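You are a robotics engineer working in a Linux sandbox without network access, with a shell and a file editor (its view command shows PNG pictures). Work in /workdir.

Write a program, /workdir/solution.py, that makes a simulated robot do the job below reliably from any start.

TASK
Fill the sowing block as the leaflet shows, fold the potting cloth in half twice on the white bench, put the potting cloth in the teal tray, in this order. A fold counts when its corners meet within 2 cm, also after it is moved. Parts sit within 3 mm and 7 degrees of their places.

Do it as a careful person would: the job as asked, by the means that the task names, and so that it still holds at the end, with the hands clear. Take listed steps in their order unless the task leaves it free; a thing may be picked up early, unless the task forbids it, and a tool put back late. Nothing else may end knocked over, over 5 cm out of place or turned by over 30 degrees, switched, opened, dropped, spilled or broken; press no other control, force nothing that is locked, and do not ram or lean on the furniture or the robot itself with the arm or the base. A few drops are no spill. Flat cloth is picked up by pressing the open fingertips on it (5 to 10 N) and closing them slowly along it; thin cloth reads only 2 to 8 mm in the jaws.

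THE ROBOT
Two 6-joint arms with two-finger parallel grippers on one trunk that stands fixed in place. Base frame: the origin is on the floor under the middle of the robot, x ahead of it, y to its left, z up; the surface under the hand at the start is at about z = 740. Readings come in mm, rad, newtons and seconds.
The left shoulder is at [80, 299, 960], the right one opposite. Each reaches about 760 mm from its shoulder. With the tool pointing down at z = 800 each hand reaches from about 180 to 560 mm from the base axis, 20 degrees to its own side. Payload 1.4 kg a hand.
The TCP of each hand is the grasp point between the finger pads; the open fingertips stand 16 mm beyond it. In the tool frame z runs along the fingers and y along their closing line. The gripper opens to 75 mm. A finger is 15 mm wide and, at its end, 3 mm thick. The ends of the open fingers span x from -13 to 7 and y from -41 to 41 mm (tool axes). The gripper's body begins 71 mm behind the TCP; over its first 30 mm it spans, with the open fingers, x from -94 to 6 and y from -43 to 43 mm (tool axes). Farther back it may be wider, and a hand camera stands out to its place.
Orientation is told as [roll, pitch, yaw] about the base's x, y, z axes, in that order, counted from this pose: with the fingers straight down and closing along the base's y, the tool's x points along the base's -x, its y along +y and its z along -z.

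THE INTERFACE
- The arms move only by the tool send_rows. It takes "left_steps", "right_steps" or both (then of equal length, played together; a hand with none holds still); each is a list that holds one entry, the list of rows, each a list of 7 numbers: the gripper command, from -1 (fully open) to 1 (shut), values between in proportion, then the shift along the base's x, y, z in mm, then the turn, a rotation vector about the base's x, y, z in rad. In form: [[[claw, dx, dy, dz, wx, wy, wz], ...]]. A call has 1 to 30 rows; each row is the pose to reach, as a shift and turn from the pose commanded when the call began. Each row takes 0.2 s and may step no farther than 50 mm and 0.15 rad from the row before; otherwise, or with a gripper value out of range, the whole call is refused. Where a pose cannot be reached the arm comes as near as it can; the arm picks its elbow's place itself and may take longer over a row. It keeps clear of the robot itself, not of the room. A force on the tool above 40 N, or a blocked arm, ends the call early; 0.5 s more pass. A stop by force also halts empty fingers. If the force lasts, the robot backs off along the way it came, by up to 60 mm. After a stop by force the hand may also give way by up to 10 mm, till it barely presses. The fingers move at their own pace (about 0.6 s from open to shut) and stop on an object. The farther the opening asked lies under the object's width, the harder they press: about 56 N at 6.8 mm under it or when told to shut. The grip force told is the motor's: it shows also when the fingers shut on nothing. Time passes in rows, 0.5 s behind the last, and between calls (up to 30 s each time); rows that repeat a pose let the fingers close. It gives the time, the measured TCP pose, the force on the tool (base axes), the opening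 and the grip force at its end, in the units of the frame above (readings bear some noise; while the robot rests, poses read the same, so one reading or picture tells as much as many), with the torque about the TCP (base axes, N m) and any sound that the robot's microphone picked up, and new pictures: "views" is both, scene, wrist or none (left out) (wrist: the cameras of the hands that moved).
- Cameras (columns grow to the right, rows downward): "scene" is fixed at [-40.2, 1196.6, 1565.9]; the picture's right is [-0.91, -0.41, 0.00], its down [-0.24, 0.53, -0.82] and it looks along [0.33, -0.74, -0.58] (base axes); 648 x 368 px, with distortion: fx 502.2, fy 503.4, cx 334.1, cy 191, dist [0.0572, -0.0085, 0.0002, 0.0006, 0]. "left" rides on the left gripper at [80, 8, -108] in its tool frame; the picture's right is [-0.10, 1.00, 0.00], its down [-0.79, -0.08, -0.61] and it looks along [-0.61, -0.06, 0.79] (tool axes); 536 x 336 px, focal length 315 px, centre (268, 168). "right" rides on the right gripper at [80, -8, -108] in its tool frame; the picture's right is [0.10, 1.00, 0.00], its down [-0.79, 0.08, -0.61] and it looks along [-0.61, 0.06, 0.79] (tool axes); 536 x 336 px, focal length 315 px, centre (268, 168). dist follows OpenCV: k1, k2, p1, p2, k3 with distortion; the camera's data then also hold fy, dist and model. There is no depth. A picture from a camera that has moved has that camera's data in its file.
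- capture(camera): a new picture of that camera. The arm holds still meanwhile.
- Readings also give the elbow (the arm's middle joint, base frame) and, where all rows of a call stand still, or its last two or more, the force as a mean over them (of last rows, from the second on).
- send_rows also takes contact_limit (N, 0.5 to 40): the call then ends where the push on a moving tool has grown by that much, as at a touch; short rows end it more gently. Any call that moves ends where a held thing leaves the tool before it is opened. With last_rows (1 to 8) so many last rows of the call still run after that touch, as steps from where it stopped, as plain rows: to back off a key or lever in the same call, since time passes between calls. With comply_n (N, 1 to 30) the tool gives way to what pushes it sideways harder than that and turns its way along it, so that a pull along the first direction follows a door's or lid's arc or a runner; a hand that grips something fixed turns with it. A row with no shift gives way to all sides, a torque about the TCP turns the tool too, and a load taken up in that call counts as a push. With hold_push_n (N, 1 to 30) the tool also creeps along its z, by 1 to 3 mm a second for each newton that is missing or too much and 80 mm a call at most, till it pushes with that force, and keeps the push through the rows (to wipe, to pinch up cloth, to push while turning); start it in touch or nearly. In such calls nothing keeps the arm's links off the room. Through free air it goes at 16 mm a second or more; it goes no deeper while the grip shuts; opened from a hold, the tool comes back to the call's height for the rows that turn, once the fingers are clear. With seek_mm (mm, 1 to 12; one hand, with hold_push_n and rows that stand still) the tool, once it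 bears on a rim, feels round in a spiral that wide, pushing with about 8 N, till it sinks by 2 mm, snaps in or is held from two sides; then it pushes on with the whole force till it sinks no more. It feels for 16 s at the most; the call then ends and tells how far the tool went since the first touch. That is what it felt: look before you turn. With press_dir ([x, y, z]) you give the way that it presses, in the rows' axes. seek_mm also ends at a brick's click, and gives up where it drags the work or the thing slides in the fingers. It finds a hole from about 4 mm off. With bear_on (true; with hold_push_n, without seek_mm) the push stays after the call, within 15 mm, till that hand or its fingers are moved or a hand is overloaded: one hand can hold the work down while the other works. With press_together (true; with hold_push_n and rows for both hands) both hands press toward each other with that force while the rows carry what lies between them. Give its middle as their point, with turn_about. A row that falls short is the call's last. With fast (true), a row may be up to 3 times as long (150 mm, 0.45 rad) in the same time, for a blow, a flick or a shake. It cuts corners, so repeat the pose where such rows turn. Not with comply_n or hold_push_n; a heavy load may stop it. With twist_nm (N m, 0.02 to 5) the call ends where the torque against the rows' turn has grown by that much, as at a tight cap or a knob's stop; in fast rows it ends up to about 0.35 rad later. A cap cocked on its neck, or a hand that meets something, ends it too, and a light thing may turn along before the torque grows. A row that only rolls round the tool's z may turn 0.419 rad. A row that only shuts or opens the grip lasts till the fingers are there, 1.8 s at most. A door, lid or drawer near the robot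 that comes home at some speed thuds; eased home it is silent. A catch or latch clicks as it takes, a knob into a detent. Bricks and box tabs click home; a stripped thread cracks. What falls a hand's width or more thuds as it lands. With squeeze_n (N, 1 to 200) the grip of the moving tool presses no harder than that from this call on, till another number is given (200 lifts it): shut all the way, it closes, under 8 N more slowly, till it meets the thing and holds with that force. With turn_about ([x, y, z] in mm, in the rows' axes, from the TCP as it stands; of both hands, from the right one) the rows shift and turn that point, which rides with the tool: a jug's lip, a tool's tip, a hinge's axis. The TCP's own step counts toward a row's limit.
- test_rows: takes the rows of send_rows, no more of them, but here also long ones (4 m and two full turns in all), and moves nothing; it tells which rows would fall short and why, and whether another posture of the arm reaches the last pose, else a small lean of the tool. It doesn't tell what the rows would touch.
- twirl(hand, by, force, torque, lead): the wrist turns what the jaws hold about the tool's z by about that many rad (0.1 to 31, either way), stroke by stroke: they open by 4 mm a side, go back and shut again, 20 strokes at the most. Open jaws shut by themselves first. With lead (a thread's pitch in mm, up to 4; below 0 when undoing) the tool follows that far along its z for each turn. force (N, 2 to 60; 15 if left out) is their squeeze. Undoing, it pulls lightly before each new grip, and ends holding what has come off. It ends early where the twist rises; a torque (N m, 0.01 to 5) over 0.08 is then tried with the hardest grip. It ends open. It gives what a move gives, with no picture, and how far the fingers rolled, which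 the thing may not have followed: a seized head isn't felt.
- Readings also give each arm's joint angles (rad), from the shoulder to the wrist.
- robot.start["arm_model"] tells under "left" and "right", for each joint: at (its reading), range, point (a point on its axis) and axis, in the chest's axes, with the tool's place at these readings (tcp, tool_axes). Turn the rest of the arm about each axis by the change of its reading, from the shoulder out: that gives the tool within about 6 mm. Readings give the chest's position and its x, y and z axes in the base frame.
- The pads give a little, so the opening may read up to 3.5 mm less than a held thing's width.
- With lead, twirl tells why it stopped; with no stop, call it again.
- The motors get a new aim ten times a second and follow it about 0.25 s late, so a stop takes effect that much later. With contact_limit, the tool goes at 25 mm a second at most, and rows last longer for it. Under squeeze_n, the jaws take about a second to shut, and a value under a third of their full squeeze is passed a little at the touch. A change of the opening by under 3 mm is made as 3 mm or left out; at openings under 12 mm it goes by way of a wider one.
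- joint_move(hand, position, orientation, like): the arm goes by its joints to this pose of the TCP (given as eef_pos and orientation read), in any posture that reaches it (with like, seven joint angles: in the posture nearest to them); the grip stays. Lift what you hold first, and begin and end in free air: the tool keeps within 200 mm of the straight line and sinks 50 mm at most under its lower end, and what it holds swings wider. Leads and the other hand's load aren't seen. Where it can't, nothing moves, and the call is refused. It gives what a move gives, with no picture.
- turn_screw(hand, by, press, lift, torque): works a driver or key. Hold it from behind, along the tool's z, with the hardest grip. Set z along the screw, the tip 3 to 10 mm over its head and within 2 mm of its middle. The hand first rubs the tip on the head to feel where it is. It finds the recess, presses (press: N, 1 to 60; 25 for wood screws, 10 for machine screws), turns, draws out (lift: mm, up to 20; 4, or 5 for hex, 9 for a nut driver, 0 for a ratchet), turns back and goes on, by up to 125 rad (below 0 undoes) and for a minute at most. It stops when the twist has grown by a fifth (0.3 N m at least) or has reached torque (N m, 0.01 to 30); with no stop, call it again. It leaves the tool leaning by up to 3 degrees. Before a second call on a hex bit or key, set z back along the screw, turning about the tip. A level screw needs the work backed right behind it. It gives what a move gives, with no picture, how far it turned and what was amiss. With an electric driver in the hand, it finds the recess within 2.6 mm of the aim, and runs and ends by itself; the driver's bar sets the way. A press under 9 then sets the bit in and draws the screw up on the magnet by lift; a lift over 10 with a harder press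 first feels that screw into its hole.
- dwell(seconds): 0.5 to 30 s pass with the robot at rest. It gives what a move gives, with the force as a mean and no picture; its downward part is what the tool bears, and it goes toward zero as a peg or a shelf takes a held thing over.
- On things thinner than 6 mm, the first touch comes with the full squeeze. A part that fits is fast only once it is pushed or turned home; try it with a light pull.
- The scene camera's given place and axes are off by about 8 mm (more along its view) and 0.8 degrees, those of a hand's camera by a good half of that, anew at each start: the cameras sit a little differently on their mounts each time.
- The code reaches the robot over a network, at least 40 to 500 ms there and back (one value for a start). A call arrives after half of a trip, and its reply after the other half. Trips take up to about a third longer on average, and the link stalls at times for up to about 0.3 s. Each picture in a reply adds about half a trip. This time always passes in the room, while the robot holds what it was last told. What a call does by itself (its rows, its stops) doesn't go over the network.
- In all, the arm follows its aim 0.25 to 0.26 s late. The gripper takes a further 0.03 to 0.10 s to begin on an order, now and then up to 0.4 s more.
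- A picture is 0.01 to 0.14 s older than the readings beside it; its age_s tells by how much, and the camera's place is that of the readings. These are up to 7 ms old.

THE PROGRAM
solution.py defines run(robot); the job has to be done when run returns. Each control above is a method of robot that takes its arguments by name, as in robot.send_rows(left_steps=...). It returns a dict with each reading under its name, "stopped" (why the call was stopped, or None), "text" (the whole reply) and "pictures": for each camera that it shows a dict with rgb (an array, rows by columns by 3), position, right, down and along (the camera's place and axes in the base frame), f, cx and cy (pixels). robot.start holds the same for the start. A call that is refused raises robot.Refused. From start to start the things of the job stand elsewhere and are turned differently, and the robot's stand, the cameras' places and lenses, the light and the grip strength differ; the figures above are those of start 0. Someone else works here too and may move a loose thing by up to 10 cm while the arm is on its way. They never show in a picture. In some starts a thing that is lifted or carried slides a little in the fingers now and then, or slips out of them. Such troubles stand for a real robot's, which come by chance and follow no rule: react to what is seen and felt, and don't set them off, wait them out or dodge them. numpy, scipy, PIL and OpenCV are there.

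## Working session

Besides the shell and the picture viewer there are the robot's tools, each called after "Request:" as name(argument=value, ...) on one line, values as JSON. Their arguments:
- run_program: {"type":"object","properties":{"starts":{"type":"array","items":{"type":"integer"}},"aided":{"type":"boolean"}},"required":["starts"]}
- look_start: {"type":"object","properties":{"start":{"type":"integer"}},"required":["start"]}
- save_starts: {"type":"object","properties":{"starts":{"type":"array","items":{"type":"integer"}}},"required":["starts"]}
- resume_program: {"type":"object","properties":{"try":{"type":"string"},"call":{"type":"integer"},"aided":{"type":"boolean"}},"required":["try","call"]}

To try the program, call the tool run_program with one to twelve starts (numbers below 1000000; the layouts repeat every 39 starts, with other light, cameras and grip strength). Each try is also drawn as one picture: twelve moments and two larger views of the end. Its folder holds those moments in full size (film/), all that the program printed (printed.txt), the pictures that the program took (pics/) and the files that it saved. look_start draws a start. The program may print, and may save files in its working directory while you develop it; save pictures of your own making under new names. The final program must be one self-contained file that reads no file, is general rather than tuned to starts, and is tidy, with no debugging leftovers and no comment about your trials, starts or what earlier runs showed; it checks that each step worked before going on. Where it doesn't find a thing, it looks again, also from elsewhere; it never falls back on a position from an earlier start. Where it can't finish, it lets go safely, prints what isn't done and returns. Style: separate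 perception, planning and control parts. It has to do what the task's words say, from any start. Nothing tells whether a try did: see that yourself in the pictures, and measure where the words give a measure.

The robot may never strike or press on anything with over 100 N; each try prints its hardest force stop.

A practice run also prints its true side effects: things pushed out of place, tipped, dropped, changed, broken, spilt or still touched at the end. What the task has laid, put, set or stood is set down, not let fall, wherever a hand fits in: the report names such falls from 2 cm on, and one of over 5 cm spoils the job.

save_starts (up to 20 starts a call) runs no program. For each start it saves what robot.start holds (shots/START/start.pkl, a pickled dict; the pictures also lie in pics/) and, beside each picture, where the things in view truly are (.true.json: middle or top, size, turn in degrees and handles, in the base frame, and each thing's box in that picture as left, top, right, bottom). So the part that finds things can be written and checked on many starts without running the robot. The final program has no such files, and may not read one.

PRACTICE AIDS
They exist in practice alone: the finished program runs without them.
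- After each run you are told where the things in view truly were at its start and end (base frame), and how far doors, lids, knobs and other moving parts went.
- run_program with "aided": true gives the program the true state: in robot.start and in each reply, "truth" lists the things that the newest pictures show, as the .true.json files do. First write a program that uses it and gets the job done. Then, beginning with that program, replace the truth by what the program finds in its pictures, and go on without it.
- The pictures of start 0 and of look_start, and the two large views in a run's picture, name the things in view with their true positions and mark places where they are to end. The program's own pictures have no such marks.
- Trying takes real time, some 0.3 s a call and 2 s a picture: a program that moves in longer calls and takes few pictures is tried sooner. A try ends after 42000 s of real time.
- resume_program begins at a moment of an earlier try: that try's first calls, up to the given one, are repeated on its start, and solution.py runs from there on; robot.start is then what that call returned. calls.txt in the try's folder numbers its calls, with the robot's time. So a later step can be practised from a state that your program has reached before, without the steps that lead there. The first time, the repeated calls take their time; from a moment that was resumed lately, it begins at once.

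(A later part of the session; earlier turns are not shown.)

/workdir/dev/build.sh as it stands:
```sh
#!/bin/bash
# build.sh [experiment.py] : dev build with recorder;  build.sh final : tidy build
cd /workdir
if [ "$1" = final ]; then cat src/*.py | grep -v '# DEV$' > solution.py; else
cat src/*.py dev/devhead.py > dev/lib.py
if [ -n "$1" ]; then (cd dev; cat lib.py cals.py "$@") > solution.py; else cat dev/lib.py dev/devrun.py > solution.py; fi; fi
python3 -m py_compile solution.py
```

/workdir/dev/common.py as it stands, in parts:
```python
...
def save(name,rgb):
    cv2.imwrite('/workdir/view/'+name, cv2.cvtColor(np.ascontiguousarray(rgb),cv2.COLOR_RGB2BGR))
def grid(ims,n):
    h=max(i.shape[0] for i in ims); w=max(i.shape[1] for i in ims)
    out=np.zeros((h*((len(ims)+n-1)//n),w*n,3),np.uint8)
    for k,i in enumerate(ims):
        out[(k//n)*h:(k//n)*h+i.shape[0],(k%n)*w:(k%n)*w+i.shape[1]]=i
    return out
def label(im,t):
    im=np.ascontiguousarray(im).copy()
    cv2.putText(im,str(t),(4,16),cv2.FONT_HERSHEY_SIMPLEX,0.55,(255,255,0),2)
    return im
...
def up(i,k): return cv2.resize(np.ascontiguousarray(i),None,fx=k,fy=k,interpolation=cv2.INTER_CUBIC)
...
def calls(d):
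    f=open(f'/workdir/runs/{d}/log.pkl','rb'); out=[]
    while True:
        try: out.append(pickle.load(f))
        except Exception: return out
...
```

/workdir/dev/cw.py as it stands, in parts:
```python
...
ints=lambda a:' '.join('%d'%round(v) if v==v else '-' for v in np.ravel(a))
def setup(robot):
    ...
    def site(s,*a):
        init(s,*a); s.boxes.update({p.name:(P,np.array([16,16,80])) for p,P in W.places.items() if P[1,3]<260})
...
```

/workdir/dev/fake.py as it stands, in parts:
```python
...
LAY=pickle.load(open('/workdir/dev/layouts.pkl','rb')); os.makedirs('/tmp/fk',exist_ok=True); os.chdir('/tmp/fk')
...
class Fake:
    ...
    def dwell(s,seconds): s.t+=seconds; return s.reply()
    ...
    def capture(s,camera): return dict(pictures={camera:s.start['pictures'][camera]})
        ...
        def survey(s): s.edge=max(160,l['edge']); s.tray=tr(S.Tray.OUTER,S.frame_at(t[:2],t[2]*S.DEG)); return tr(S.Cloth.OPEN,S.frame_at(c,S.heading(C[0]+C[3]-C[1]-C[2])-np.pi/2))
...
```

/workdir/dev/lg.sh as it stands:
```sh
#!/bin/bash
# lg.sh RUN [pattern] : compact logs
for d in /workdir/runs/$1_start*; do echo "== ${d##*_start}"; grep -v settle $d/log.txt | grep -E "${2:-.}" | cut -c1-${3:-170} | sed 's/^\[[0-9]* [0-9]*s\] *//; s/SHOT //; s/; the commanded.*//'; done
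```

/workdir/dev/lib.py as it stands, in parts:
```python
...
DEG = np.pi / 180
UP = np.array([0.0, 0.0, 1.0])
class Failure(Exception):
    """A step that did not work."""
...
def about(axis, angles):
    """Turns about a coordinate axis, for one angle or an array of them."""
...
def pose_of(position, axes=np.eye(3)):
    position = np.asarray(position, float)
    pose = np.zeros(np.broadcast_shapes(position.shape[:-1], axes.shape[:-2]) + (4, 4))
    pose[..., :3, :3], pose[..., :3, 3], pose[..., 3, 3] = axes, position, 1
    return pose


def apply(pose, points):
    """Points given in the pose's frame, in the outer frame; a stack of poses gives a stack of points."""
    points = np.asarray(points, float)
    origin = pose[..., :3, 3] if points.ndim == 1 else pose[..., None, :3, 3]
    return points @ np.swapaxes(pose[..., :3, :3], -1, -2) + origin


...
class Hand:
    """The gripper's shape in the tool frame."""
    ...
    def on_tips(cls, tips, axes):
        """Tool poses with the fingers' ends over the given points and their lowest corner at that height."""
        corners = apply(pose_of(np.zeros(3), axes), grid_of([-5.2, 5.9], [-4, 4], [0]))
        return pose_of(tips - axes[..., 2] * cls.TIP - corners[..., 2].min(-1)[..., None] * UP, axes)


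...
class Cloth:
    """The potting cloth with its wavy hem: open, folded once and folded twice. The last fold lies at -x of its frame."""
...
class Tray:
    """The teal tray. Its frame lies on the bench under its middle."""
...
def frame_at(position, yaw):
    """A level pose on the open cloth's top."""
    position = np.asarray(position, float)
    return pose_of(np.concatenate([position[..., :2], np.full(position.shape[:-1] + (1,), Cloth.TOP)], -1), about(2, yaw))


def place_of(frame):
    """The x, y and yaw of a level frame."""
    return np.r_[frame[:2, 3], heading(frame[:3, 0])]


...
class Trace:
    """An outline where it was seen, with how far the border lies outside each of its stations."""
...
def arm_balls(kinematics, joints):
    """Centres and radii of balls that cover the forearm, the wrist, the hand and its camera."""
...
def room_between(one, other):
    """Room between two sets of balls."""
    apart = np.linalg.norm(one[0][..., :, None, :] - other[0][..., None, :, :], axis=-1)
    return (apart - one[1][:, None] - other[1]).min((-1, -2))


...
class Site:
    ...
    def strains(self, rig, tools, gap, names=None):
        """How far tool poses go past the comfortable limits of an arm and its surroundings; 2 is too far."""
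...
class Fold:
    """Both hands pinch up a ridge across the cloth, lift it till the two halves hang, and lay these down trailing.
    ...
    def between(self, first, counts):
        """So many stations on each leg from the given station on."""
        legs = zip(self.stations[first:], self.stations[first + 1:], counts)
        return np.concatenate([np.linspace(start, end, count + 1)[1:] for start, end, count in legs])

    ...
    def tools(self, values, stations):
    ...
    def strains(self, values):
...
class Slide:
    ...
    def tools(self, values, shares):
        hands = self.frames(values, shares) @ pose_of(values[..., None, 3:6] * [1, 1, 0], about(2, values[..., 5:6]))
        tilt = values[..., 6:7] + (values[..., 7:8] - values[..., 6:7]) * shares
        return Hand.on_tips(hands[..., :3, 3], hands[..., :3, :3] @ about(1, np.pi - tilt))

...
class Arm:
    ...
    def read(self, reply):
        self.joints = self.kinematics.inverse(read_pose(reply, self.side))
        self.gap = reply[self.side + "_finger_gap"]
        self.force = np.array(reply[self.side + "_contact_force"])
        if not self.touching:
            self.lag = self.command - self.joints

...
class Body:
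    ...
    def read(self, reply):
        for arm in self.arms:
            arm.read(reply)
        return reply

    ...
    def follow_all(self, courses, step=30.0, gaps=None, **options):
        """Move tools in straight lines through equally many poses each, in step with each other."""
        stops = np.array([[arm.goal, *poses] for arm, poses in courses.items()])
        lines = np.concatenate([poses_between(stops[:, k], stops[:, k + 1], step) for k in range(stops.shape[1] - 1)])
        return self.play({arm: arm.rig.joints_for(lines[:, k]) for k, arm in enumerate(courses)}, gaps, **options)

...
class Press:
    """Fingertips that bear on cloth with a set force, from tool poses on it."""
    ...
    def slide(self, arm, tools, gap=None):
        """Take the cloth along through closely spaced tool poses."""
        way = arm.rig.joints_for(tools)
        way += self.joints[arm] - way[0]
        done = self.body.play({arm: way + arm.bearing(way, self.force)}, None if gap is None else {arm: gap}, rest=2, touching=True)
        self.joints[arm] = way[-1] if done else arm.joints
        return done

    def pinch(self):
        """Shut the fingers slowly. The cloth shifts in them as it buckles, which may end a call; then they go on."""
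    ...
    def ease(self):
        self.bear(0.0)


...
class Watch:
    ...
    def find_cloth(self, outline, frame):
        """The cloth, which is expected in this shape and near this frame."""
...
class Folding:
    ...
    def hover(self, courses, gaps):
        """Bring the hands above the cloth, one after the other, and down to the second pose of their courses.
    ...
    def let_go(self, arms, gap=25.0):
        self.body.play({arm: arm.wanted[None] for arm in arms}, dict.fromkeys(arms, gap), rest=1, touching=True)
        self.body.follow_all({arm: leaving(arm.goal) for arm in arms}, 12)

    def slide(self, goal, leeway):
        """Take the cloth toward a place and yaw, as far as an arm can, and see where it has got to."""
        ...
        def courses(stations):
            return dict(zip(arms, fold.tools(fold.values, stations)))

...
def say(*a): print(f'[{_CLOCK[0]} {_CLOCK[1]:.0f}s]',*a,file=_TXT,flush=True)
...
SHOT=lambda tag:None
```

```bash
cd /workdir && cat > dev/cb.py <<'EOF'
def book_tools(frame,g,S,tilt0):
    """S rows: x,height,phi,w,dz,vee,axis,dtilt"""
    x,h,phi,w,dz,vee,axis,dt=np.array(S,float).T; phi=phi*DEG; out=[]
    for k,s in enumerate((1,-1)):
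        turn=np.minimum(1.3*phi,np.pi/2)
        tips=apply(frame,np.c_[x+s*(g*np.cos(phi)+w/2*np.sin(phi)),0*x,h+dz*(s>0)])
        axes=frame[:3,:3]@about(2,np.pi+turn if s>0 else -turn)@about(0,(axis-s*vee)*DEG)@about(1,np.pi-tilt0[k]-dt*DEG)
        out.append(Hand.on_tips(tips,axes))
    return out
def dense(S,counts):
    S=np.array(S,float); return np.concatenate([S[:1]]+[np.linspace(a,b,c+1)[1:] for a,b,c in zip(S,S[1:],counts)])
def book_stations(w=20,dt=0,vee=39,axis=14,dz=12,H=235,**_):
    close=dense([[260,H,0,w,0,0,0,0],[260,H,45,w,0,vee*.6,0,dt*.6],[260,H,90,w,0,vee,0,dt]],(8,12))
    lay=dense([close[-1],[235,165,90,w,0,vee,axis,dt],[200,130,90,w,dz*.5,vee,axis,dt],[150,120,90,w,dz,vee,axis,dt],[20,26,90,w,dz,vee,axis,dt],[0,14,90,w,dz,vee,axis,dt]],(6,4,4,12,3))
    return close,lay
def book_check(F,frame,g,S,tilt0):
    T=book_tools(frame,g,S,tilt0); R=[F.watch.site.strains(r,t,5.) for r,t in zip(F.rigs,T)]
    room=room_between(*[arm_balls(r.kinematics,j[1]) for r,j in zip(F.rigs,R)])
    return [(round(float(r[0].max()),1),tuple(map(int,np.unravel_index(r[0].argmax(),r[0].shape)))) for r in R],round(room.min()),int(room.argmin())
def pinch_up(F,g):
    def plan(site,rigs,cloth):
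        spots=apply(cloth.frame,[[-3,g-4,0],[-3,-g-4,0]]); fold=Fold(site,rigs,spots,np.array([-1,-1]),(48,48),-cloth.frame[:3,0],Cloth.OPEN.half)
        t=np.interp(g,[80,130],[26,12])
        liked=np.r_[max(site.edge+175,420),-60,np.array([180,t,t,t,t,0,0,0,0,20,20])*DEG]
        return fold,fold.plan(liked,np.r_[20,70,np.array([6,6,6,8,8,10,10,10,10,8,8])*DEG],3*DEG)
    for attempt in range(4):
        fold,strain=plan(F.watch.site,F.rigs,F.cloth); say('plan',round(strain,1),np.round(fold.values/np.r_[1,1,[DEG]*11]).astype(int).tolist())
        if strain>1.2+.3*attempt or abs(place_of(F.cloth.frame)[2])>13*DEG: F.slide(np.array([max(F.watch.edge+180,460),-40,0]),[15,100,8*DEG]); continue
        arms=F.body.arms; courses=lambda st:dict(zip(arms,fold.tools(fold.values,st)))
        if F.hover(courses(fold.stations[:2]),fold.gaps):
            press=Press(F.body,{a:c[0] for a,c in courses(fold.stations[2:3]).items()},12); press.pinch(); press.ease()
            lift=fold.between(2,(12,)); F.body.follow_all(courses(lift[:1]),8,touching=True,rest=1)
            if min(a.gap for a in arms)>=F.HOLDING: F.body.follow_all(courses(lift[1:]),45); return fold
            F.let_go(arms)
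        F.cloth=F.watch.find_cloth(Cloth.OPEN,F.cloth.frame)
    raise Failure('no pinch')
def bshot(F,tag,cams=()):
    robot=F.robot; F.body.read(robot.dwell(seconds=.5)); robot.capture(camera='scene'); t=robot.T['potting cloth']; C=np.array(t['own_corners']); n=_CLOCK[0]
    for c in cams: robot.capture(camera=c)
    a,b=(apply(x.pose,[0,0,16]) for x in F.body.arms); m=(a+b)/2*[1,1,0]+740*UP
    say('SHOT',tag,n,' '.join('%d,%d,%d'%tuple(np.round(c-m)) for c in C),'top',int(t['top_z']-740),'g',F.body.left.gap,F.body.right.gap,'d',ints(a-b),'=',round(max(np.linalg.norm(p-q) for p in C for q in C)))
def run(robot):
    F=setup(robot); g,trials=V[F.number]; say('RESULT',g,trials); arms=F.body.arms
    try:
        F.cloth=F.watch.survey(); fold=pinch_up(F,g); tilt0=fold.values[3:5]; frame=frame_at([max(F.watch.edge+60,460-g),-170],np.pi/2)
        go=lambda S,step=30,**k:F.body.follow_all(dict(zip(arms,book_tools(frame,g,S,tilt0))),step,**k)
        for k,p in enumerate(trials):
            close,lay=book_stations(**p); say('check',book_check(F,frame,g,np.r_[close,lay],tilt0))
            go(close[:1],20,rest=2); bshot(F,'open')
            go(close[1:],rest=3); bshot(F,'closed',('left','right'))
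            go(lay[1:]); bshot(F,'laid',('left','right'))
            if k<len(trials)-1: go(np.r_[lay[-1:]+[0,30,0,0,0,0,0,0],close[::-2]],30)
        F.let_go(arms[1:],20.); F.let_go(arms[:1],20.); bshot(F,'left')
        F.cloth=F.watch.find_cloth(Cloth.PACKET,frame@pose_of([70,-50,0])); bshot(F,'end')
    except Exception: say('RESULT FAILED',traceback.format_exc()[-400:])
EOF
cat > dev/x6.py <<'EOF'
D=dict
V={16:(130,[D(dt=0),D(dt=30),D(dt=15)]),55:(130,[D(dt=-15),D(dt=15),D(dt=0)]),94:(110,[D(dt=0),D(dt=30),D(dt=15)]),133:(110,[D(dt=-15),D(dt=15),D(dt=0)]),
   172:(90,[D(dt=-15),D(dt=15),D(dt=0)]),211:(75,[D(dt=-15),D(dt=15),D(dt=0)])}
EOF
dev/build.sh cw.py cb.py x6.py && cat > dev/t54.py <<'EOF'
import sys; sys.argv=['x']; exec(open('/workdir/dev/fake.py').read().split("if __name__")[0])
n=16; l=LAY[n]; r=Fake(n); F=S.setup(r); W=F.workplace; F.watch.edge=160; t=l['tray']; F.watch.tray=S.Trace(S.Tray.OUTER,S.frame_at(t[:2],t[2]*S.DEG),np.zeros(20))
print(t,l['block'],{p.name:P[:2,3].round().tolist() for p,P in W.places.items() if P[1,3]<330})
for g,tr in S.V.values():
    for p in tr:
        c,la=S.book_stations(**p); print(g,p,S.book_check(F,S.frame_at([460-g,-170],np.pi/2),g,np.r_[c,la],[np.interp(g,[80,130],[26,12])*S.DEG]*2))
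EOF
python dev/t54.py
```

```text
[497.0, -458.0, -101.0] [499.0, 247.0, -96.0] {'red seed tube': [197.0, 170.0], 'purple seed tube': [184.0, 294.0], 'dust blower': [359.0, 301.0], 'soil tamper': [307.0, 143.0], 'seedling dibber': [312.0, 219.0], 'dropper bottle': [277.0, 293.0]}
130 {'dt': 0} ([(0.0, (0, 0)), (0.0, (0, 0))], 14, 27)
130 {'dt': 30} ([(5.7, (47, 7)), (17.7, (49, 3))], 2, 32)
130 {'dt': 15} ([(1.5, (49, 7)), (4.5, (41, 7))], 14, 31)
130 {'dt': -15} ([(3.0, (7, 3)), (0.0, (0, 0))], 9, 27)
130 {'dt': 15} ([(1.5, (49, 7)), (4.5, (41, 7))], 14, 31)
130 {'dt': 0} ([(0.0, (0, 0)), (0.0, (0, 0))], 14, 27)
110 {'dt': 0} ([(0.0, (0, 0)), (0.0, (0, 0))], 16, 27)
110 {'dt': 30} ([(1.5, (47, 7)), (24.6, (50, 3))], -3, 33)
110 {'dt': 15} ([(0.0, (0, 0)), (1.4, (41, 7))], 10, 31)
110 {'dt': -15} ([(0.0, (0, 0)), (0.0, (0, 0))], 12, 27)
110 {'dt': 15} ([(0.0, (0, 0)), (1.4, (41, 7))], 10, 31)
110 {'dt': 0} ([(0.0, (0, 0)), (0.0, (0, 0))], 16, 27)
90 {'dt': -15} ([(0.0, (0, 0)), (0.0, (0, 0))], 14, 27)
90 {'dt': 15} ([(0.0, (0, 0)), (0.0, (0, 0))], 5, 31)
90 {'dt': 0} ([(0.0, (0, 0)), (0.0, (0, 0))], 16, 27)
75 {'dt': -15} ([(0.0, (0, 0)), (0.0, (0, 0))], 15, 27)
75 {'dt': 15} ([(0.0, (0, 0)), (2.0, (49, 3))], 3, 32)
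75 {'dt': 0} ([(0.0, (0, 0)), (0.0, (0, 0))], 15, 30)
```

```bash
cd /workdir && python - <<'EOF'
import re
s=open('dev/cb.py').read()
s=s.replace("def book_stations(w=20,dt=0,vee=39,axis=14,dz=12,H=235,**_):","def book_stations(w=22,dt=0,vee=40,axis=12,dz=8,H=240,**_):")
s=s.replace("frame=frame_at([max(F.watch.edge+60,460-g),-170],np.pi/2)","frame=frame_at([max(F.watch.edge+60,345+max(p['dt'] for p in trials)*1.5+(130-g)*.6),-185],np.pi/2)")
open('dev/cb.py','w').write(s)
s=open('dev/t54.py').read()
s=s.replace("S.frame_at([460-g,-170],np.pi/2)","S.frame_at([345+max(p['dt'] for p in tr)*1.5+(130-g)*.6,-185],np.pi/2)")
open('dev/t54.py','w').write(s)
EOF
cat > dev/x6.py <<'EOF'
D=dict
V={16:(130,[D(dt=0),D(dt=28),D(dt=15)]),55:(130,[D(dt=-10),D(dt=15),D(dt=0)]),94:(110,[D(dt=0),D(dt=25),D(dt=12)]),133:(110,[D(dt=-15),D(dt=15),D(dt=0)]),
   172:(90,[D(dt=-15),D(dt=12),D(dt=0)]),211:(75,[D(dt=-15),D(dt=12),D(dt=0)])}
EOF
dev/build.sh cw.py cb.py x6.py && python dev/t54.py | tail -18
```

```text
130 {'dt': 0} ([(3.6, (5, 3)), (0.0, (0, 0))], 20, 27)
130 {'dt': 28} ([(0.3, (2, 3)), (0.0, (0, 0))], 8, 31)
130 {'dt': 15} ([(1.3, (3, 3)), (0.0, (0, 0))], 19, 30)
130 {'dt': -10} ([(4.8, (6, 3)), (0.0, (0, 0))], 16, 27)
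130 {'dt': 15} ([(0.1, (3, 3)), (0.0, (0, 0))], 19, 30)
130 {'dt': 0} ([(2.1, (4, 3)), (0.0, (0, 0))], 19, 27)
110 {'dt': 0} ([(0.2, (3, 3)), (0.0, (0, 0))], 21, 27)
110 {'dt': 25} ([(0.0, (0, 0)), (0.3, (49, 3))], 5, 32)
110 {'dt': 12} ([(0.0, (0, 0)), (0.0, (0, 0))], 17, 31)
110 {'dt': -15} ([(2.8, (6, 3)), (0.0, (0, 0))], 17, 27)
110 {'dt': 15} ([(0.0, (0, 0)), (0.0, (0, 0))], 15, 31)
110 {'dt': 0} ([(0.0, (0, 0)), (0.0, (0, 0))], 20, 27)
90 {'dt': -15} ([(0.0, (0, 0)), (0.0, (0, 0))], 19, 27)
90 {'dt': 12} ([(0.0, (0, 0)), (0.0, (0, 0))], 13, 31)
90 {'dt': 0} ([(0.0, (0, 0)), (0.0, (0, 0))], 21, 27)
75 {'dt': -15} ([(0.0, (0, 0)), (0.0, (0, 0))], 20, 27)
75 {'dt': 12} ([(0.0, (0, 0)), (0.0, (0, 0))], 10, 31)
75 {'dt': 0} ([(0.0, (0, 0)), (0.0, (0, 0))], 20, 30)
```

```bash
cd /workdir && sed -i 's/close=dense(\[\[260,H,0,w,0,0,0,0\],\[260,H,45,/close=dense([[170,195,0,w,0,0,0,0],[195,215,45,/' dev/cb.py && dev/build.sh cw.py cb.py x6.py && python dev/t54.py | tail -18 | awk '{printf "%s | ", $0} END {print ""}' | sed "s/{'dt': //g"
```

```text
130 0} ([(0.0, (0, 0)), (0.0, (0, 0))], 20, 27) | 130 28} ([(0.0, (0, 0)), (0.0, (0, 0))], 8, 31) | 130 15} ([(0.0, (0, 0)), (0.0, (0, 0))], 19, 30) | 130 -10} ([(0.0, (0, 0)), (0.0, (0, 0))], 16, 27) | 130 15} ([(0.0, (0, 0)), (0.0, (0, 0))], 19, 30) | 130 0} ([(0.0, (0, 0)), (0.0, (0, 0))], 19, 27) | 110 0} ([(0.0, (0, 0)), (0.0, (0, 0))], 21, 27) | 110 25} ([(0.0, (0, 0)), (0.3, (49, 3))], 5, 32) | 110 12} ([(0.0, (0, 0)), (0.0, (0, 0))], 17, 31) | 110 -15} ([(0.0, (0, 0)), (0.0, (0, 0))], 17, 27) | 110 15} ([(0.0, (0, 0)), (0.0, (0, 0))], 15, 31) | 110 0} ([(0.0, (0, 0)), (0.0, (0, 0))], 20, 27) | 90 -15} ([(0.0, (0, 0)), (0.0, (0, 0))], 19, 27) | 90 12} ([(0.0, (0, 0)), (0.0, (0, 0))], 13, 31) | 90 0} ([(0.0, (0, 0)), (0.0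, (0, 0))], 21, 27) | 75 -15} ([(0.0, (0, 0)), (0.0, (0, 0))], 20, 27) | 75 12} ([(0.0, (0, 0)), (0.0, (0, 0))], 10, 31) | 75 0} ([(0.0, (0, 0)), (0.0, (0, 0))], 20, 30) | 
```

Request:
run_program(starts=[16,55,94,133,172,211], aided=true)

```text
start 16: the program ran to its end; ended at 213 s after 118 calls; force stops 0; side effects: none; picture: runs/044_start16/film.png
truly, at the start (base frame, mm): sowing block middle [499.0, 247.0, 754.0], turned -96.0 degrees; red seed tube middle [197.0, 170.0, 769.0], turned -68.0 degrees; yellow seed tube middle [308.0, 392.0, 769.0], turned 50.0 degrees; blue seed tube middle [356.0, 390.0, 769.0], turned -172.0 degrees; green seed tube middle [210.0, 452.0, 769.0], turned -107.0 degrees; purple seed tube middle [184.0, 294.0, 769.0], turned -54.0 degrees; soil tamper middle [307.0, 143.0, 775.0], turned 129.0 degrees; dust blower middle [359.0, 301.0, 782.0], turned -43.0 degrees; leaf brush middle [221.0, 356.0, 781.0], turned 102.0 degrees; dropper bottle middle [277.0, 293.0, 780.0], turned -9.0 degrees; seedling dibber middle [312.0, 219.0, 784.0], turned -116.0 degrees; potting cloth middle [379.0, -95.0, 741.0], its own corners [[187.0, 54.0, 742.0], [221.0, -268.0, 741.0], [562.0, -238.0, 741.0], [528.0, 84.0, 741.0]], 100% lying open; white bench top [498.0, -50.0, 740.0], turned -90.0 degrees; teal tray top [497.0, -458.0, 744.0], turned -101.0 degrees
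truly, at the end (base frame, mm): sowing block middle [499.0, 247.0, 754.0], turned -96.0 degrees; red seed tube middle [197.0, 170.0, 769.0], turned -68.0 degrees; yellow seed tube middle [308.0, 392.0, 769.0], turned 50.0 degrees; blue seed tube middle [356.0, 390.0, 769.0], turned -172.0 degrees; green seed tube middle [210.0, 452.0, 769.0], turned -107.0 degrees; purple seed tube middle [184.0, 294.0, 769.0], turned -54.0 degrees; soil tamper middle [307.0, 143.0, 775.0], turned 129.0 degrees; dust blower middle [359.0, 301.0, 782.0], turned -43.0 degrees; leaf brush middle [221.0, 356.0, 781.0], turned 102.0 degrees; dropper bottle middle [277.0, 293.0, 780.0], turned -9.0 degrees; seedling dibber middle [312.0, 219.0, 784.0], turned -116.0 degrees; potting cloth middle [414.0, -115.0, 751.0], its own corners [[294.0, -71.0, 741.0], [368.0, -47.0, 749.0], [329.0, -57.0, 741.0], [334.0, -48.0, 743.0]], 28% lying open; white bench top [498.0, -50.0, 740.0], turned -90.0 degrees; teal tray top [497.0, -458.0, 744.0], turned -101.0 degrees; sowing leaflet middle [720.0, 210.0, 873.0], turned -87.0 degrees

start 55: the program ran to its end; ended at 220 s after 122 calls; force stops 1, the hardest at 58 N; side effects: none; picture: runs/044_start55/film.png
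truly, at the start (base frame, mm): sowing block middle [499.0, 247.0, 754.0], turned -96.0 degrees; red seed tube middle [197.0, 170.0, 769.0], turned -68.0 degrees; yellow seed tube middle [308.0, 392.0, 769.0], turned 50.0 degrees; blue seed tube middle [356.0, 390.0, 769.0], turned -172.0 degrees; green seed tube middle [210.0, 452.0, 769.0], turned -107.0 degrees; purple seed tube middle [184.0, 294.0, 769.0], turned -54.0 degrees; soil tamper middle [307.0, 143.0, 775.0], turned 129.0 degrees; dust blower middle [359.0, 301.0, 782.0], turned -43.0 degrees; leaf brush middle [221.0, 356.0, 781.0], turned 102.0 degrees; dropper bottle middle [277.0, 293.0, 780.0], turned -9.0 degrees; seedling dibber middle [312.0, 219.0, 784.0], turned -116.0 degrees; potting cloth middle [379.0, -95.0, 741.0], its own corners [[187.0, 54.0, 742.0], [221.0, -268.0, 741.0], [562.0, -238.0, 741.0], [528.0, 84.0, 741.0]], 100% lying open; white bench top [498.0, -50.0, 740.0], turned -90.0 degrees; sowing leaflet middle [720.0, 210.0, 873.0], turned -87.0 degrees
truly, at the end (base frame, mm): sowing block middle [499.0, 247.0, 754.0], turned -96.0 degrees; yellow seed tube middle [308.0, 392.0, 769.0], turned 50.0 degrees; blue seed tube middle [356.0, 390.0, 769.0], turned -172.0 degrees; green seed tube middle [210.0, 452.0, 769.0], turned -107.0 degrees; purple seed tube middle [184.0, 294.0, 769.0], turned -54.0 degrees; soil tamper middle [307.0, 143.0, 775.0], turned 129.0 degrees; dust blower middle [359.0, 301.0, 782.0], turned -43.0 degrees; leaf brush middle [221.0, 356.0, 781.0], turned 102.0 degrees; dropper bottle middle [277.0, 293.0, 780.0], turned -9.0 degrees; seedling dibber middle [312.0, 219.0, 784.0], turned -116.0 degrees; potting cloth middle [392.0, -115.0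, 748.0], its own corners [[271.0, -73.0, 741.0], [309.0, -68.0, 743.0], [292.0, -63.0, 741.0], [317.0, -48.0, 744.0]], 29% lying open; white bench top [498.0, -50.0, 740.0], turned -90.0 degrees; teal tray top [497.0, -458.0, 744.0], turned -101.0 degrees

start 94: the program ran to its end; ended at 200 s after 117 calls; force stops 0; side effects: none; picture: runs/044_start94/film.png
truly, at the start (base frame, mm): sowing block middle [499.0, 247.0, 754.0], turned -96.0 degrees; red seed tube middle [197.0, 170.0, 769.0], turned -68.0 degrees; yellow seed tube middle [308.0, 392.0, 769.0], turned 50.0 degrees; blue seed tube middle [356.0, 390.0, 769.0], turned -172.0 degrees; green seed tube middle [210.0, 452.0, 769.0], turned -107.0 degrees; purple seed tube middle [184.0, 294.0, 769.0], turned -54.0 degrees; soil tamper middle [307.0, 143.0, 775.0], turned 129.0 degrees; dust blower middle [359.0, 301.0, 782.0], turned -43.0 degrees; leaf brush middle [221.0, 356.0, 781.0], turned 102.0 degrees; dropper bottle middle [277.0, 293.0, 780.0], turned -9.0 degrees; seedling dibber middle [312.0, 219.0, 784.0], turned -116.0 degrees; potting cloth middle [379.0, -95.0, 741.0], its own corners [[187.0, 54.0, 742.0], [221.0, -268.0, 741.0], [562.0, -238.0, 741.0], [528.0, 84.0, 741.0]], 100% lying open; white bench top [498.0, -50.0, 740.0], turned -90.0 degrees
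truly, at the end (base frame, mm): sowing block middle [499.0, 247.0, 754.0], turned -96.0 degrees; red seed tube middle [197.0, 170.0, 769.0], turned -68.0 degrees; yellow seed tube middle [308.0, 392.0, 769.0], turned 50.0 degrees; green seed tube middle [210.0, 452.0, 769.0], turned -107.0 degrees; purple seed tube middle [184.0, 294.0, 769.0], turned -54.0 degrees; soil tamper middle [307.0, 143.0, 775.0], turned 129.0 degrees; dust blower middle [359.0, 301.0, 782.0], turned -43.0 degrees; leaf brush middle [221.0, 356.0, 781.0], turned 102.0 degrees; dropper bottle middle [277.0, 293.0, 780.0], turned -9.0 degrees; seedling dibber middle [312.0, 219.0, 784.0], turned -116.0 degrees; potting cloth middle [411.0, -120.0, 749.0], its own corners [[294.0, -77.0, 741.0], [341.0, -48.0, 743.0], [334.0, -48.0, 741.0], [350.0, -34.0, 741.0]], 29% lying open; white bench top [498.0, -50.0, 740.0], turned -90.0 degrees; teal tray top [497.0, -458.0, 744.0], turned -101.0 degrees; teal tray middle [497.0, -458.0, 752.0], turned -101.0 degrees; potted blunt-leaved haworthia middle [778.0, -390.0, 778.0], turned -95.0 degrees

start 133: the program ran to its end; ended at 250 s after 120 calls; force stops 0; side effects: none; picture: runs/044_start133/film.png
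truly, at the start (base frame, mm): sowing block middle [499.0, 247.0, 754.0], turned -96.0 degrees; red seed tube middle [197.0, 170.0, 769.0], turned -68.0 degrees; yellow seed tube middle [308.0, 392.0, 769.0], turned 50.0 degrees; blue seed tube middle [356.0, 390.0, 769.0], turned -172.0 degrees; green seed tube middle [210.0, 452.0, 769.0], turned -107.0 degrees; purple seed tube middle [184.0, 294.0, 769.0], turned -54.0 degrees; soil tamper middle [307.0, 143.0, 775.0], turned 129.0 degrees; dust blower middle [359.0, 301.0, 782.0], turned -43.0 degrees; leaf brush middle [221.0, 356.0, 781.0], turned 102.0 degrees; dropper bottle middle [277.0, 293.0, 780.0], turned -9.0 degrees; seedling dibber middle [312.0, 219.0, 784.0], turned -116.0 degrees; potting cloth middle [379.0, -95.0, 741.0], its own corners [[187.0, 54.0, 742.0], [221.0, -268.0, 741.0], [562.0, -238.0, 741.0], [528.0, 84.0, 741.0]], 100% lying open; white bench top [498.0, -50.0, 740.0], turned -90.0 degrees; teal tray top [497.0, -458.0, 744.0], turned -101.0 degrees
truly, at the end (base frame, mm): sowing block middle [499.0, 247.0, 754.0], turned -96.0 degrees; yellow seed tube middle [308.0, 392.0, 769.0], turned 50.0 degrees; blue seed tube middle [356.0, 390.0, 769.0], turned -172.0 degrees; green seed tube middle [210.0, 452.0, 769.0], turned -107.0 degrees; purple seed tube middle [184.0, 294.0, 769.0], turned -54.0 degrees; soil tamper middle [307.0, 143.0, 775.0], turned 129.0 degrees; dust blower middle [359.0, 301.0, 782.0], turned -43.0 degrees; leaf brush middle [221.0, 356.0, 781.0], turned 102.0 degrees; dropper bottle middle [277.0, 293.0, 780.0], turned -9.0 degrees; seedling dibber middle [312.0, 219.0, 784.0], turned -116.0 degrees; potting cloth middle [396.0, -119.0, 748.0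], its own corners [[270.0, -82.0, 741.0], [327.0, -48.0, 743.0], [299.0, -57.0, 741.0], [417.0, -30.0, 771.0]], 29% lying open; white bench top [498.0, -50.0, 740.0], turned -90.0 degrees; teal tray top [497.0, -458.0, 744.0], turned -101.0 degrees; teal tray middle [497.0, -458.0, 752.0], turned -101.0 degrees; sowing leaflet middle [720.0, 210.0, 873.0], turned -87.0 degrees

start 172: the program ran to its end; ended at 246 s after 123 calls; force stops 0; side effects: none; picture: runs/044_start172/film.png
truly, at the start (base frame, mm): sowing block middle [499.0, 247.0, 754.0], turned -96.0 degrees; red seed tube middle [197.0, 170.0, 769.0], turned -68.0 degrees; yellow seed tube middle [308.0, 392.0, 769.0], turned 50.0 degrees; blue seed tube middle [356.0, 390.0, 769.0], turned -172.0 degrees; green seed tube middle [210.0, 452.0, 769.0], turned -107.0 degrees; purple seed tube middle [184.0, 294.0, 769.0], turned -54.0 degrees; soil tamper middle [307.0, 143.0, 775.0], turned 129.0 degrees; dust blower middle [359.0, 301.0, 782.0], turned -43.0 degrees; leaf brush middle [221.0, 356.0, 781.0], turned 102.0 degrees; dropper bottle middle [277.0, 293.0, 780.0], turned -9.0 degrees; seedling dibber middle [312.0, 219.0, 784.0], turned -116.0 degrees; potting cloth middle [379.0, -95.0, 741.0], its own corners [[187.0, 54.0, 742.0], [221.0, -268.0, 741.0], [562.0, -238.0, 741.0], [528.0, 84.0, 741.0]], 100% lying open; white bench top [498.0, -50.0, 740.0], turned -90.0 degrees; sowing leaflet middle [720.0, 210.0, 873.0], turned -87.0 degrees
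truly, at the end (base frame, mm): sowing block middle [499.0, 247.0, 754.0], turned -96.0 degrees; red seed tube middle [197.0, 170.0, 769.0], turned -68.0 degrees; yellow seed tube middle [308.0, 392.0, 769.0], turned 50.0 degrees; blue seed tube middle [356.0, 390.0, 769.0], turned -172.0 degrees; green seed tube middle [210.0, 452.0, 769.0], turned -107.0 degrees; purple seed tube middle [184.0, 294.0, 769.0], turned -54.0 degrees; soil tamper middle [307.0, 143.0, 775.0], turned 129.0 degrees; dust blower middle [359.0, 301.0, 782.0], turned -43.0 degrees; leaf brush middle [221.0, 356.0, 781.0], turned 102.0 degrees; dropper bottle middle [277.0, 293.0, 780.0], turned -9.0 degrees; seedling dibber middle [312.0, 219.0, 784.0], turned -116.0 degrees; potting cloth middle [398.0, -122.0, 746.0], its own corners [[304.0, -57.0, 741.0], [324.0, -51.0, 744.0], [311.0, -54.0, 741.0], [359.0, -6.0, 746.0]], 31% lying open; white bench top [498.0, -50.0, 740.0], turned -90.0 degrees; teal tray top [497.0, -458.0, 744.0], turned -101.0 degrees; teal tray middle [497.0, -458.0, 752.0], turned -101.0 degrees; potted blunt-leaved haworthia middle [778.0, -390.0, 778.0], turned -95.0 degrees

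start 211: the program ran to its end; ended at 251 s after 150 calls; force stops 0; side effects: none; picture: runs/044_start211/film.png
truly, at the start (base frame, mm): sowing block middle [499.0, 247.0, 754.0], turned -96.0 degrees; red seed tube middle [197.0, 170.0, 769.0], turned -68.0 degrees; yellow seed tube middle [308.0, 392.0, 769.0], turned 50.0 degrees; blue seed tube middle [356.0, 390.0, 769.0], turned -172.0 degrees; green seed tube middle [210.0, 452.0, 769.0], turned -107.0 degrees; purple seed tube middle [184.0, 294.0, 769.0], turned -54.0 degrees; soil tamper middle [307.0, 143.0, 775.0], turned 129.0 degrees; dust blower middle [359.0, 301.0, 782.0], turned -43.0 degrees; leaf brush middle [221.0, 356.0, 781.0], turned 102.0 degrees; dropper bottle middle [277.0, 293.0, 780.0], turned -9.0 degrees; seedling dibber middle [312.0, 219.0, 784.0], turned -116.0 degrees; potting cloth middle [379.0, -95.0, 741.0], its own corners [[187.0, 54.0, 742.0], [221.0, -268.0, 741.0], [562.0, -238.0, 741.0], [528.0, 84.0, 741.0]], 100% lying open; white bench top [498.0, -50.0, 740.0], turned -90.0 degrees
truly, at the end (base frame, mm): sowing block middle [499.0, 247.0, 754.0], turned -96.0 degrees; yellow seed tube middle [308.0, 392.0, 769.0], turned 50.0 degrees; blue seed tube middle [356.0, 390.0, 769.0], turned -172.0 degrees; green seed tube middle [210.0, 452.0, 769.0], turned -107.0 degrees; purple seed tube middle [184.0, 294.0, 769.0], turned -54.0 degrees; dust blower middle [359.0, 301.0, 782.0], turned -43.0 degrees; leaf brush middle [221.0, 356.0, 781.0], turned 102.0 degrees; dropper bottle middle [277.0, 293.0, 780.0], turned -9.0 degrees; seedling dibber middle [312.0, 219.0, 784.0], turned -116.0 degrees; potting cloth middle [390.0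, -123.0, 749.0], its own corners [[387.0, -40.0, 752.0], [330.0, -80.0, 741.0], [355.0, -57.0, 741.0], [410.0, -13.0, 756.0]], 22% lying open; white bench top [498.0, -50.0, 740.0], turned -90.0 degrees; teal tray top [497.0, -458.0, 744.0], turned -101.0 degrees; teal tray middle [497.0, -458.0, 752.0], turned -101.0 degrees; potted blunt-leaved haworthia middle [778.0, -390.0, 778.0], turned -95.0 degrees; potted olive haworthia middle [763.0, -485.0, 787.0], turned -88.0 degrees; sowing leaflet middle [720.0, 210.0, 873.0], turned -87.0 degrees
```

```bash
cd /workdir && dev/lg.sh 044 'RESULT|SHOT|STOP' 130; cat dev/shots.py; cat dev/common.py
```

```text
== 133
RESULT 110 [{'dt': -15}, {'dt': 15}, {'dt': 0}]
open 59 -10,180,68 -3,-141,41 4,-155,41 25,147,56 top 213 g 2.0 2.0 d -4 218 -1 = 336
closed 63 -87,28,120 -61,3,99 -81,-10,98 19,76,100 top 262 g 2.0 2.0 d -1 27 1 = 132
laid 68 -128,80,1 -78,126,3 -100,116,1 21,162,28 top 40 g 2.0 2.0 d -1 20 9 = 172
open 75 -4,169,56 -6,-143,41 4,-155,43 23,129,53 top 212 g 2.0 2.0 d 1 219 -1 = 324
closed 79 -55,-27,107 -14,18,91 -31,17,85 4,55,96 top 255 g 2.0 2.0 d -2 27 0 = 102
laid 84 -93,116,1 -39,141,3 -60,138,1 50,150,19 top 44 g 2.0 2.0 d -2 18 9 = 148
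open 91 -5,170,56 -4,-144,42 7,-157,44 20,130,52 top 213 g 2.0 2.0 d -1 219 -2 = 327
closed 95 -70,-27,117 -35,17,91 -58,12,89 -2,52,93 top 254 g 2.0 2.0 d -1 28 3 = 107
laid 100 -110,103,1 -53,138,3 -81,129,1 37,157,31 top 36 g 2.0 2.0 d -4 21 9 = 159
left 108 -100,110,1 -43,144,3 -71,135,1 47,162,31 top 36 g 20.0 20.0 d 0 63 14 = 159
end 120 -81,-292,1 -24,-258,3 -52,-267,1 66,-240,31 top 36 g 20.0 0.0 d -162 619 47 = 159
== 16
RESULT 130 [{'dt': 0}, {'dt': 28}, {'dt': 15}]
open 57 4,166,39 -3,-158,43 10,-161,43 22,156,47 top 212 g 1.9 2.2 d 0 259 -1 = 327
closed 61 -76,-24,113 -46,14,105 -42,20,95 -27,38,95 top 257 g 1.9 2.2 d -1 22 0 = 81
laid 66 -102,103,1 -44,137,3 -56,138,1 -44,148,2 top 46 g 1.9 2.2 d 3 19 11 = 73
open 73 -7,167,38 4,-152,40 10,-160,43 1,156,43 top 211 g 1.9 2.2 d 1 260 -1 = 327
closed 77 -33,-28,98 -7,-1,99 -28,-23,93 -21,8,101 top 262 g 1.9 2.2 d 0 23 3 = 38
laid 82 -71,126,1 -28,123,2 -49,124,1 -35,143,1 top 62 g 1.9 2.2 d -2 21 9 = 43
open 89 -1,166,38 -5,-153,39 6,-158,41 3,159,44 top 210 g 1.9 1.9 d 0 260 0 = 324
closed 93 -44,-44,104 4,33,99 -25,-15,90 -27,-7,99 top 258 g 1.9 2.2 d 1 27 0 = 91
laid 98 -92,115,1 -18,139,8 -58,130,1 -53,138,3 top 43 g 1.9 2.2 d -3 20 9 = 78
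left 106 -77,120,1 -3,144,9 -42,134,1 -37,143,3 top 38 g 20.0 20.0 d -1 59 15 = 78
end 118 -56,-313,1 18,-289,9 -21,-299,1 -16,-290,3 top 38 g 20.0 0.0 d -170 564 51 = 78
== 172
RESULT 90 [{'dt': -15}, {'dt': 12}, {'dt': 0}]
open 62 -11,177,58 -7,-146,40 6,-145,39 7,144,26 top 212 g 1.9 1.9 d 1 180 2 = 324
closed 66 -46,38,98 -81,-20,101 -72,-40,95 -39,55,72 top 259 g 1.9 2.3 d -2 24 -1 = 103
laid 71 -119,102,10 -80,129,15 -57,121,10 -84,154,8 top 61 g 1.9 2.3 d -3 20 10 = 65
open 78 9,175,54 -8,-142,38 7,-119,41 20,138,24 top 210 g 1.9 1.9 d 0 180 1 = 318
closed 82 -34,9,88 -31,2,87 -41,-6,90 -25,-4,66 top 259 g 1.9 2.3 d 0 26 -1 = 29
laid 87 -70,134,2 -55,130,3 -67,129,1 -25,168,6 top 55 g 1.9 2.3 d -1 24 7 = 58
open 94 -24,173,55 -11,-146,40 10,-145,42 16,136,25 top 211 g 1.9 1.9 d 1 180 -1 = 320
closed 98 -44,36,97 -51,3,93 -62,0,92 -34,22,68 top 257 g 1.9 2.3 d 0 25 -2 = 43
laid 103 -85,128,1 -65,133,4 -78,131,1 -30,178,6 top 47 g 1.9 2.3 d -3 25 8 = 74
left 111 -70,132,1 -50,138,4 -63,135,1 -15,183,6 top 37 g 19.8 20.1 d 3 64 14 = 75
end 123 -71,-226,1 -51,-220,4 -64,-223,1 -16,-175,6 top 37 g 19.8 0.0 d -216 705 46 = 75
== 211
RESULT 75 [{'dt': -15}, {'dt': 12}, {'dt': 0}]
open 60 5,155,44 -4,-157,67 37,-110,47 13,129,18 top 208 g 2.0 2.2 d 1 148 -1 = 313
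closed 64 -42,29,91 -74,-71,131 -24,-50,92 -27,43,69 top 261 g 2.0 2.2 d -1 27 1 = 138
laid 69 -43,142,21 -81,91,1 -27,113,1 -5,167,21 top 41 g 2.0 2.2 d -3 20 9 = 109
open 76 29,131,43 10,-121,65 27,-89,51 31,104,21 top 214 g 2.0 2.1 d -1 149 -1 = 254
closed 80 -37,38,91 -66,-29,107 -11,-35,84 -32,20,64 top 256 g 2.0 2.2 d 0 28 4 = 78
laid 85 4,146,19 -49,112,1 -22,123,1 53,162,26 top 45 g 2.0 2.2 d -2 21 11 = 116
open 92 30,131,42 16,-122,65 17,-90,50 35,100,21 top 214 g 2.0 2.1 d -1 148 0 = 254
closed 96 -16,33,88 -69,-36,114 -30,-27,89 -18,31,65 top 256 g 2.0 2.2 d -2 27 2 = 97
laid 101 -11,146,12 -68,106,1 -43,130,1 11,172,15 top 43 g 2.0 2.2 d 0 21 9 = 104
left 109 5,150,12 -52,110,1 -27,133,1 28,177,16 top 44 g 19.9 20.2 d 2 62 14 = 105
end 150 -14,-217,12 -71,-257,1 -46,-234,1 9,-190,16 top 44 g 19.9 0.0 d -270 686 3 = 105
== 55
RESULT 130 [{'dt': -10}, {'dt': 15}, {'dt': 0}]
STOP stopped in row 3 (left hand): the force on the tool passed its limit at 58 N (the readings are from after the stop);
open 61 4,168,41 -5,-155,43 0,-159,43 20,160,51 top 213 g 2.2 2.0 d -1 259 0 = 327
closed 65 -94,-24,118 -62,-8,107 -57,-5,92 -33,27,93 top 256 g 2.2 2.0 d 1 25 3 = 83
laid 70 -104,110,1 -59,129,3 -75,128,1 -60,140,1 top 37 g 2.2 2.0 d -8 21 11 = 53
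open 77 -5,171,39 1,-149,41 7,-157,41 5,162,49 top 210 g 2.2 2.0 d 1 261 1 = 328
closed 81 -72,-31,111 -51,-14,117 -33,-18,92 -26,15,101 top 259 g 2.2 2.0 d -3 26 1 = 66
laid 86 -83,123,1 -63,102,2 -60,124,1 -38,138,3 top 48 g 2.2 2.0 d -8 22 9 = 47
open 93 -4,171,40 -6,-150,39 -1,-156,42 6,162,50 top 211 g 2.2 2.0 d 1 262 2 = 327
closed 97 -76,-43,111 -46,-27,112 -42,-24,93 -28,17,94 top 257 g 2.2 2.0 d -4 27 -2 = 79
laid 102 -97,115,1 -59,120,3 -76,125,1 -51,140,4 top 37 g 2.2 2.0 d -5 20 9 = 52
left 110 -89,119,1 -51,124,3 -68,129,1 -43,144,4 top 37 g 20.2 20.0 d -7 66 16 = 52
end 122 -1,-284,1 37,-279,3 20,-274,1 45,-259,4 top 37 g 20.2 0.0 d -11 628 4 = 52
== 94
RESULT 110 [{'dt': 0}, {'dt': 25}, {'dt': 12}]
open 56 -22,181,69 -4,-140,37 5,-154,37 -1,155,47 top 212 g 2.2 1.9 d 0 216 5 = 338
closed 60 -104,-24,131 -48,10,98 -57,3,92 -48,22,89 top 259 g 2.2 2.2 d -4 27 -3 = 84
laid 65 -112,96,1 -55,137,2 -73,131,1 -53,153,1 top 42 g 2.2 2.2 d -1 22 8 = 82
open 72 -5,173,57 -5,-140,41 1,-155,41 4,153,44 top 213 g 2.2 1.9 d 0 218 -1 = 328
closed 76 -63,-42,114 12,24,93 -7,25,85 -11,41,89 top 259 g 2.2 1.9 d -2 30 0 = 102
laid 81 -94,111,1 -12,145,4 -38,147,1 -38,153,2 top 57 g 2.2 2.2 d -1 20 10 = 89
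open 88 -8,174,57 -3,-141,42 6,-155,44 -1,149,44 top 214 g 2.2 1.9 d 0 219 -2 = 330
closed 92 -76,-34,117 -39,-2,95 -42,-2,85 -22,21,87 top 256 g 2.2 1.9 d -1 29 2 = 83
laid 97 -102,108,1 -55,137,3 -62,138,1 -46,151,1 top 50 g 2.2 1.9 d -1 21 9 = 71
left 105 -85,113,1 -38,142,3 -45,142,1 -29,156,1 top 39 g 20.2 19.8 d 1 62 14 = 71
end 117 -52,-243,1 -5,-214,3 -12,-214,1 4,-200,1 top 39 g 20.2 0.0 d -159 705 42 = 71
"""shots.py RUN cols [first last] : all wrist pictures of the runs (cropped) -> view/a.png"""
import sys,glob; from common import *
ims=[]; a,b=(int(sys.argv[3]),int(sys.argv[4])) if len(sys.argv)>3 else (0,999)
for d in sorted(glob.glob(f'/workdir/runs/{sys.argv[1]}*')):
    run=d.split('/')[-1]; L=calls(run)
    w=[(n,k['camera'],r) for n,(nm,k,r) in enumerate(L) if nm=='capture' and k['camera']!='scene'][a:b]
    ims+=[label(cv2.resize(r['pictures'][c]['rgb'][::-1,::-1][40:],None,fx=.62,fy=.62,interpolation=cv2.INTER_AREA),f'{run[9:]} {n}{c[0]}') for n,c,r in w]
save('a.png',grid(ims,int(sys.argv[2])))
import pickle, json, numpy as np, cv2
def load(s):
    return pickle.load(open(f'/workdir/shots/{s}/start.pkl','rb'))
def truth(s):
    T={}
    for c in ('scene','left','right'):
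        for t in json.load(open(f'/workdir/shots/{s}/pics/000_{c}.true.json'))['things']:
            T.setdefault(t['name'],t)
    return T
def save(name,rgb):
    cv2.imwrite('/workdir/view/'+name, cv2.cvtColor(np.ascontiguousarray(rgb),cv2.COLOR_RGB2BGR))
def grid(ims,n):
    h=max(i.shape[0] for i in ims); w=max(i.shape[1] for i in ims)
    out=np.zeros((h*((len(ims)+n-1)//n),w*n,3),np.uint8)
    for k,i in enumerate(ims):
        out[(k//n)*h:(k//n)*h+i.shape[0],(k%n)*w:(k%n)*w+i.shape[1]]=i
    return out
def label(im,t):
    im=np.ascontiguousarray(im).copy()
    cv2.putText(im,str(t),(4,16),cv2.FONT_HERSHEY_SIMPLEX,0.55,(255,255,0),2)
    return im
from scipy.spatial.transform import Rotation as Rot
def up(i,k): return cv2.resize(np.ascontiguousarray(i),None,fx=k,fy=k,interpolation=cv2.INTER_CUBIC)
def rlog(d): return pickle.load(open(f'/workdir/runs/{d}/log.pkl','rb'))
def calls(d):
    f=open(f'/workdir/runs/{d}/log.pkl','rb'); out=[]
    while True:
        try: out.append(pickle.load(f))
        except Exception: return out
def scatter(x,y,c=None,xl=None,yl=None,title='',size=260,step=None):
    x,y=np.asarray(x,float),np.asarray(y,float); xl=xl or (x.min(),x.max()); yl=yl or (y.min(),y.max()); im=np.full((size,size,3),255,np.uint8)
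    f=lambda a,b:(int((a-xl[0])/(xl[1]-xl[0])*size),int(size-(b-yl[0])/(yl[1]-yl[0])*size))
    if step:
        for a in np.arange(np.ceil(xl[0]/step)*step,xl[1],step): cv2.line(im,f(a,yl[0]),f(a,yl[1]),(225,)*3 if a else (120,)*3)
        for a in np.arange(np.ceil(yl[0]/step)*step,yl[1],step): cv2.line(im,f(xl[0],a),f(xl[1],a),(225,)*3 if a else (120,)*3)
    c=np.zeros(len(x)) if c is None else (np.asarray(c,float)-np.min(c))/(np.ptp(c)+1e-9)
    for a,b,k in zip(x,y,c): cv2.circle(im,f(a,b),2,(int(255*k),0,int(255*(1-k))),-1)
    cv2.rectangle(im,(0,0),(size-1,size-1),(0,0,0)); cv2.putText(im,title,(4,14),0,.45,(0,0,0)); return im
```

```bash
cd /workdir && cat > dev/t55.py <<'EOF'
"""t55.py RUN starts tags : zoomed scene crops at SHOT tags (tagN = Nth)"""
from common import *; import re,sys
ims=[]
for st in sys.argv[2].split(','):
    run=f'{sys.argv[1]}_start{st}'; log=open(f'/workdir/runs/{run}/log.txt').read(); L=calls(run)
    for tag in sys.argv[3:]:
        k=-1; t=tag
        if tag[-1].isdigit(): t,k=tag[:-1],int(tag[-1])-1
        ms=[m for m in re.finditer(r'SHOT (\S+) (\d+) (.*) top',log) if m.group(1)==t]
        if not ms or k>=len(ms): ims.append(np.zeros((5,5,3),np.uint8)); continue
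        n=int(ms[k].group(2)); r=L[n][2]; p=r['pictures']['scene']; T=[x for x in r['truth'] if x['name']=='potting cloth']
        c=np.array(T[0]['centre'] if T else [400,-100,760])-p['position']; u=p['cx']+p['f']*(c@p['right'])/(c@p['along']); v=p['cy']+p['f']*(c@p['down'])/(c@p['along'])
        im=cv2.getRectSubPix(p['rgb'],(110,90),(float(u),float(v))); ims.append(label(up(im,3),st+' '+tag))
save('a.png',grid(ims,len(sys.argv)-3))
EOF
cd dev && python t55.py 044 16,55,94 open1 closed1 closed2 laid2
```

```text
(no output)
```

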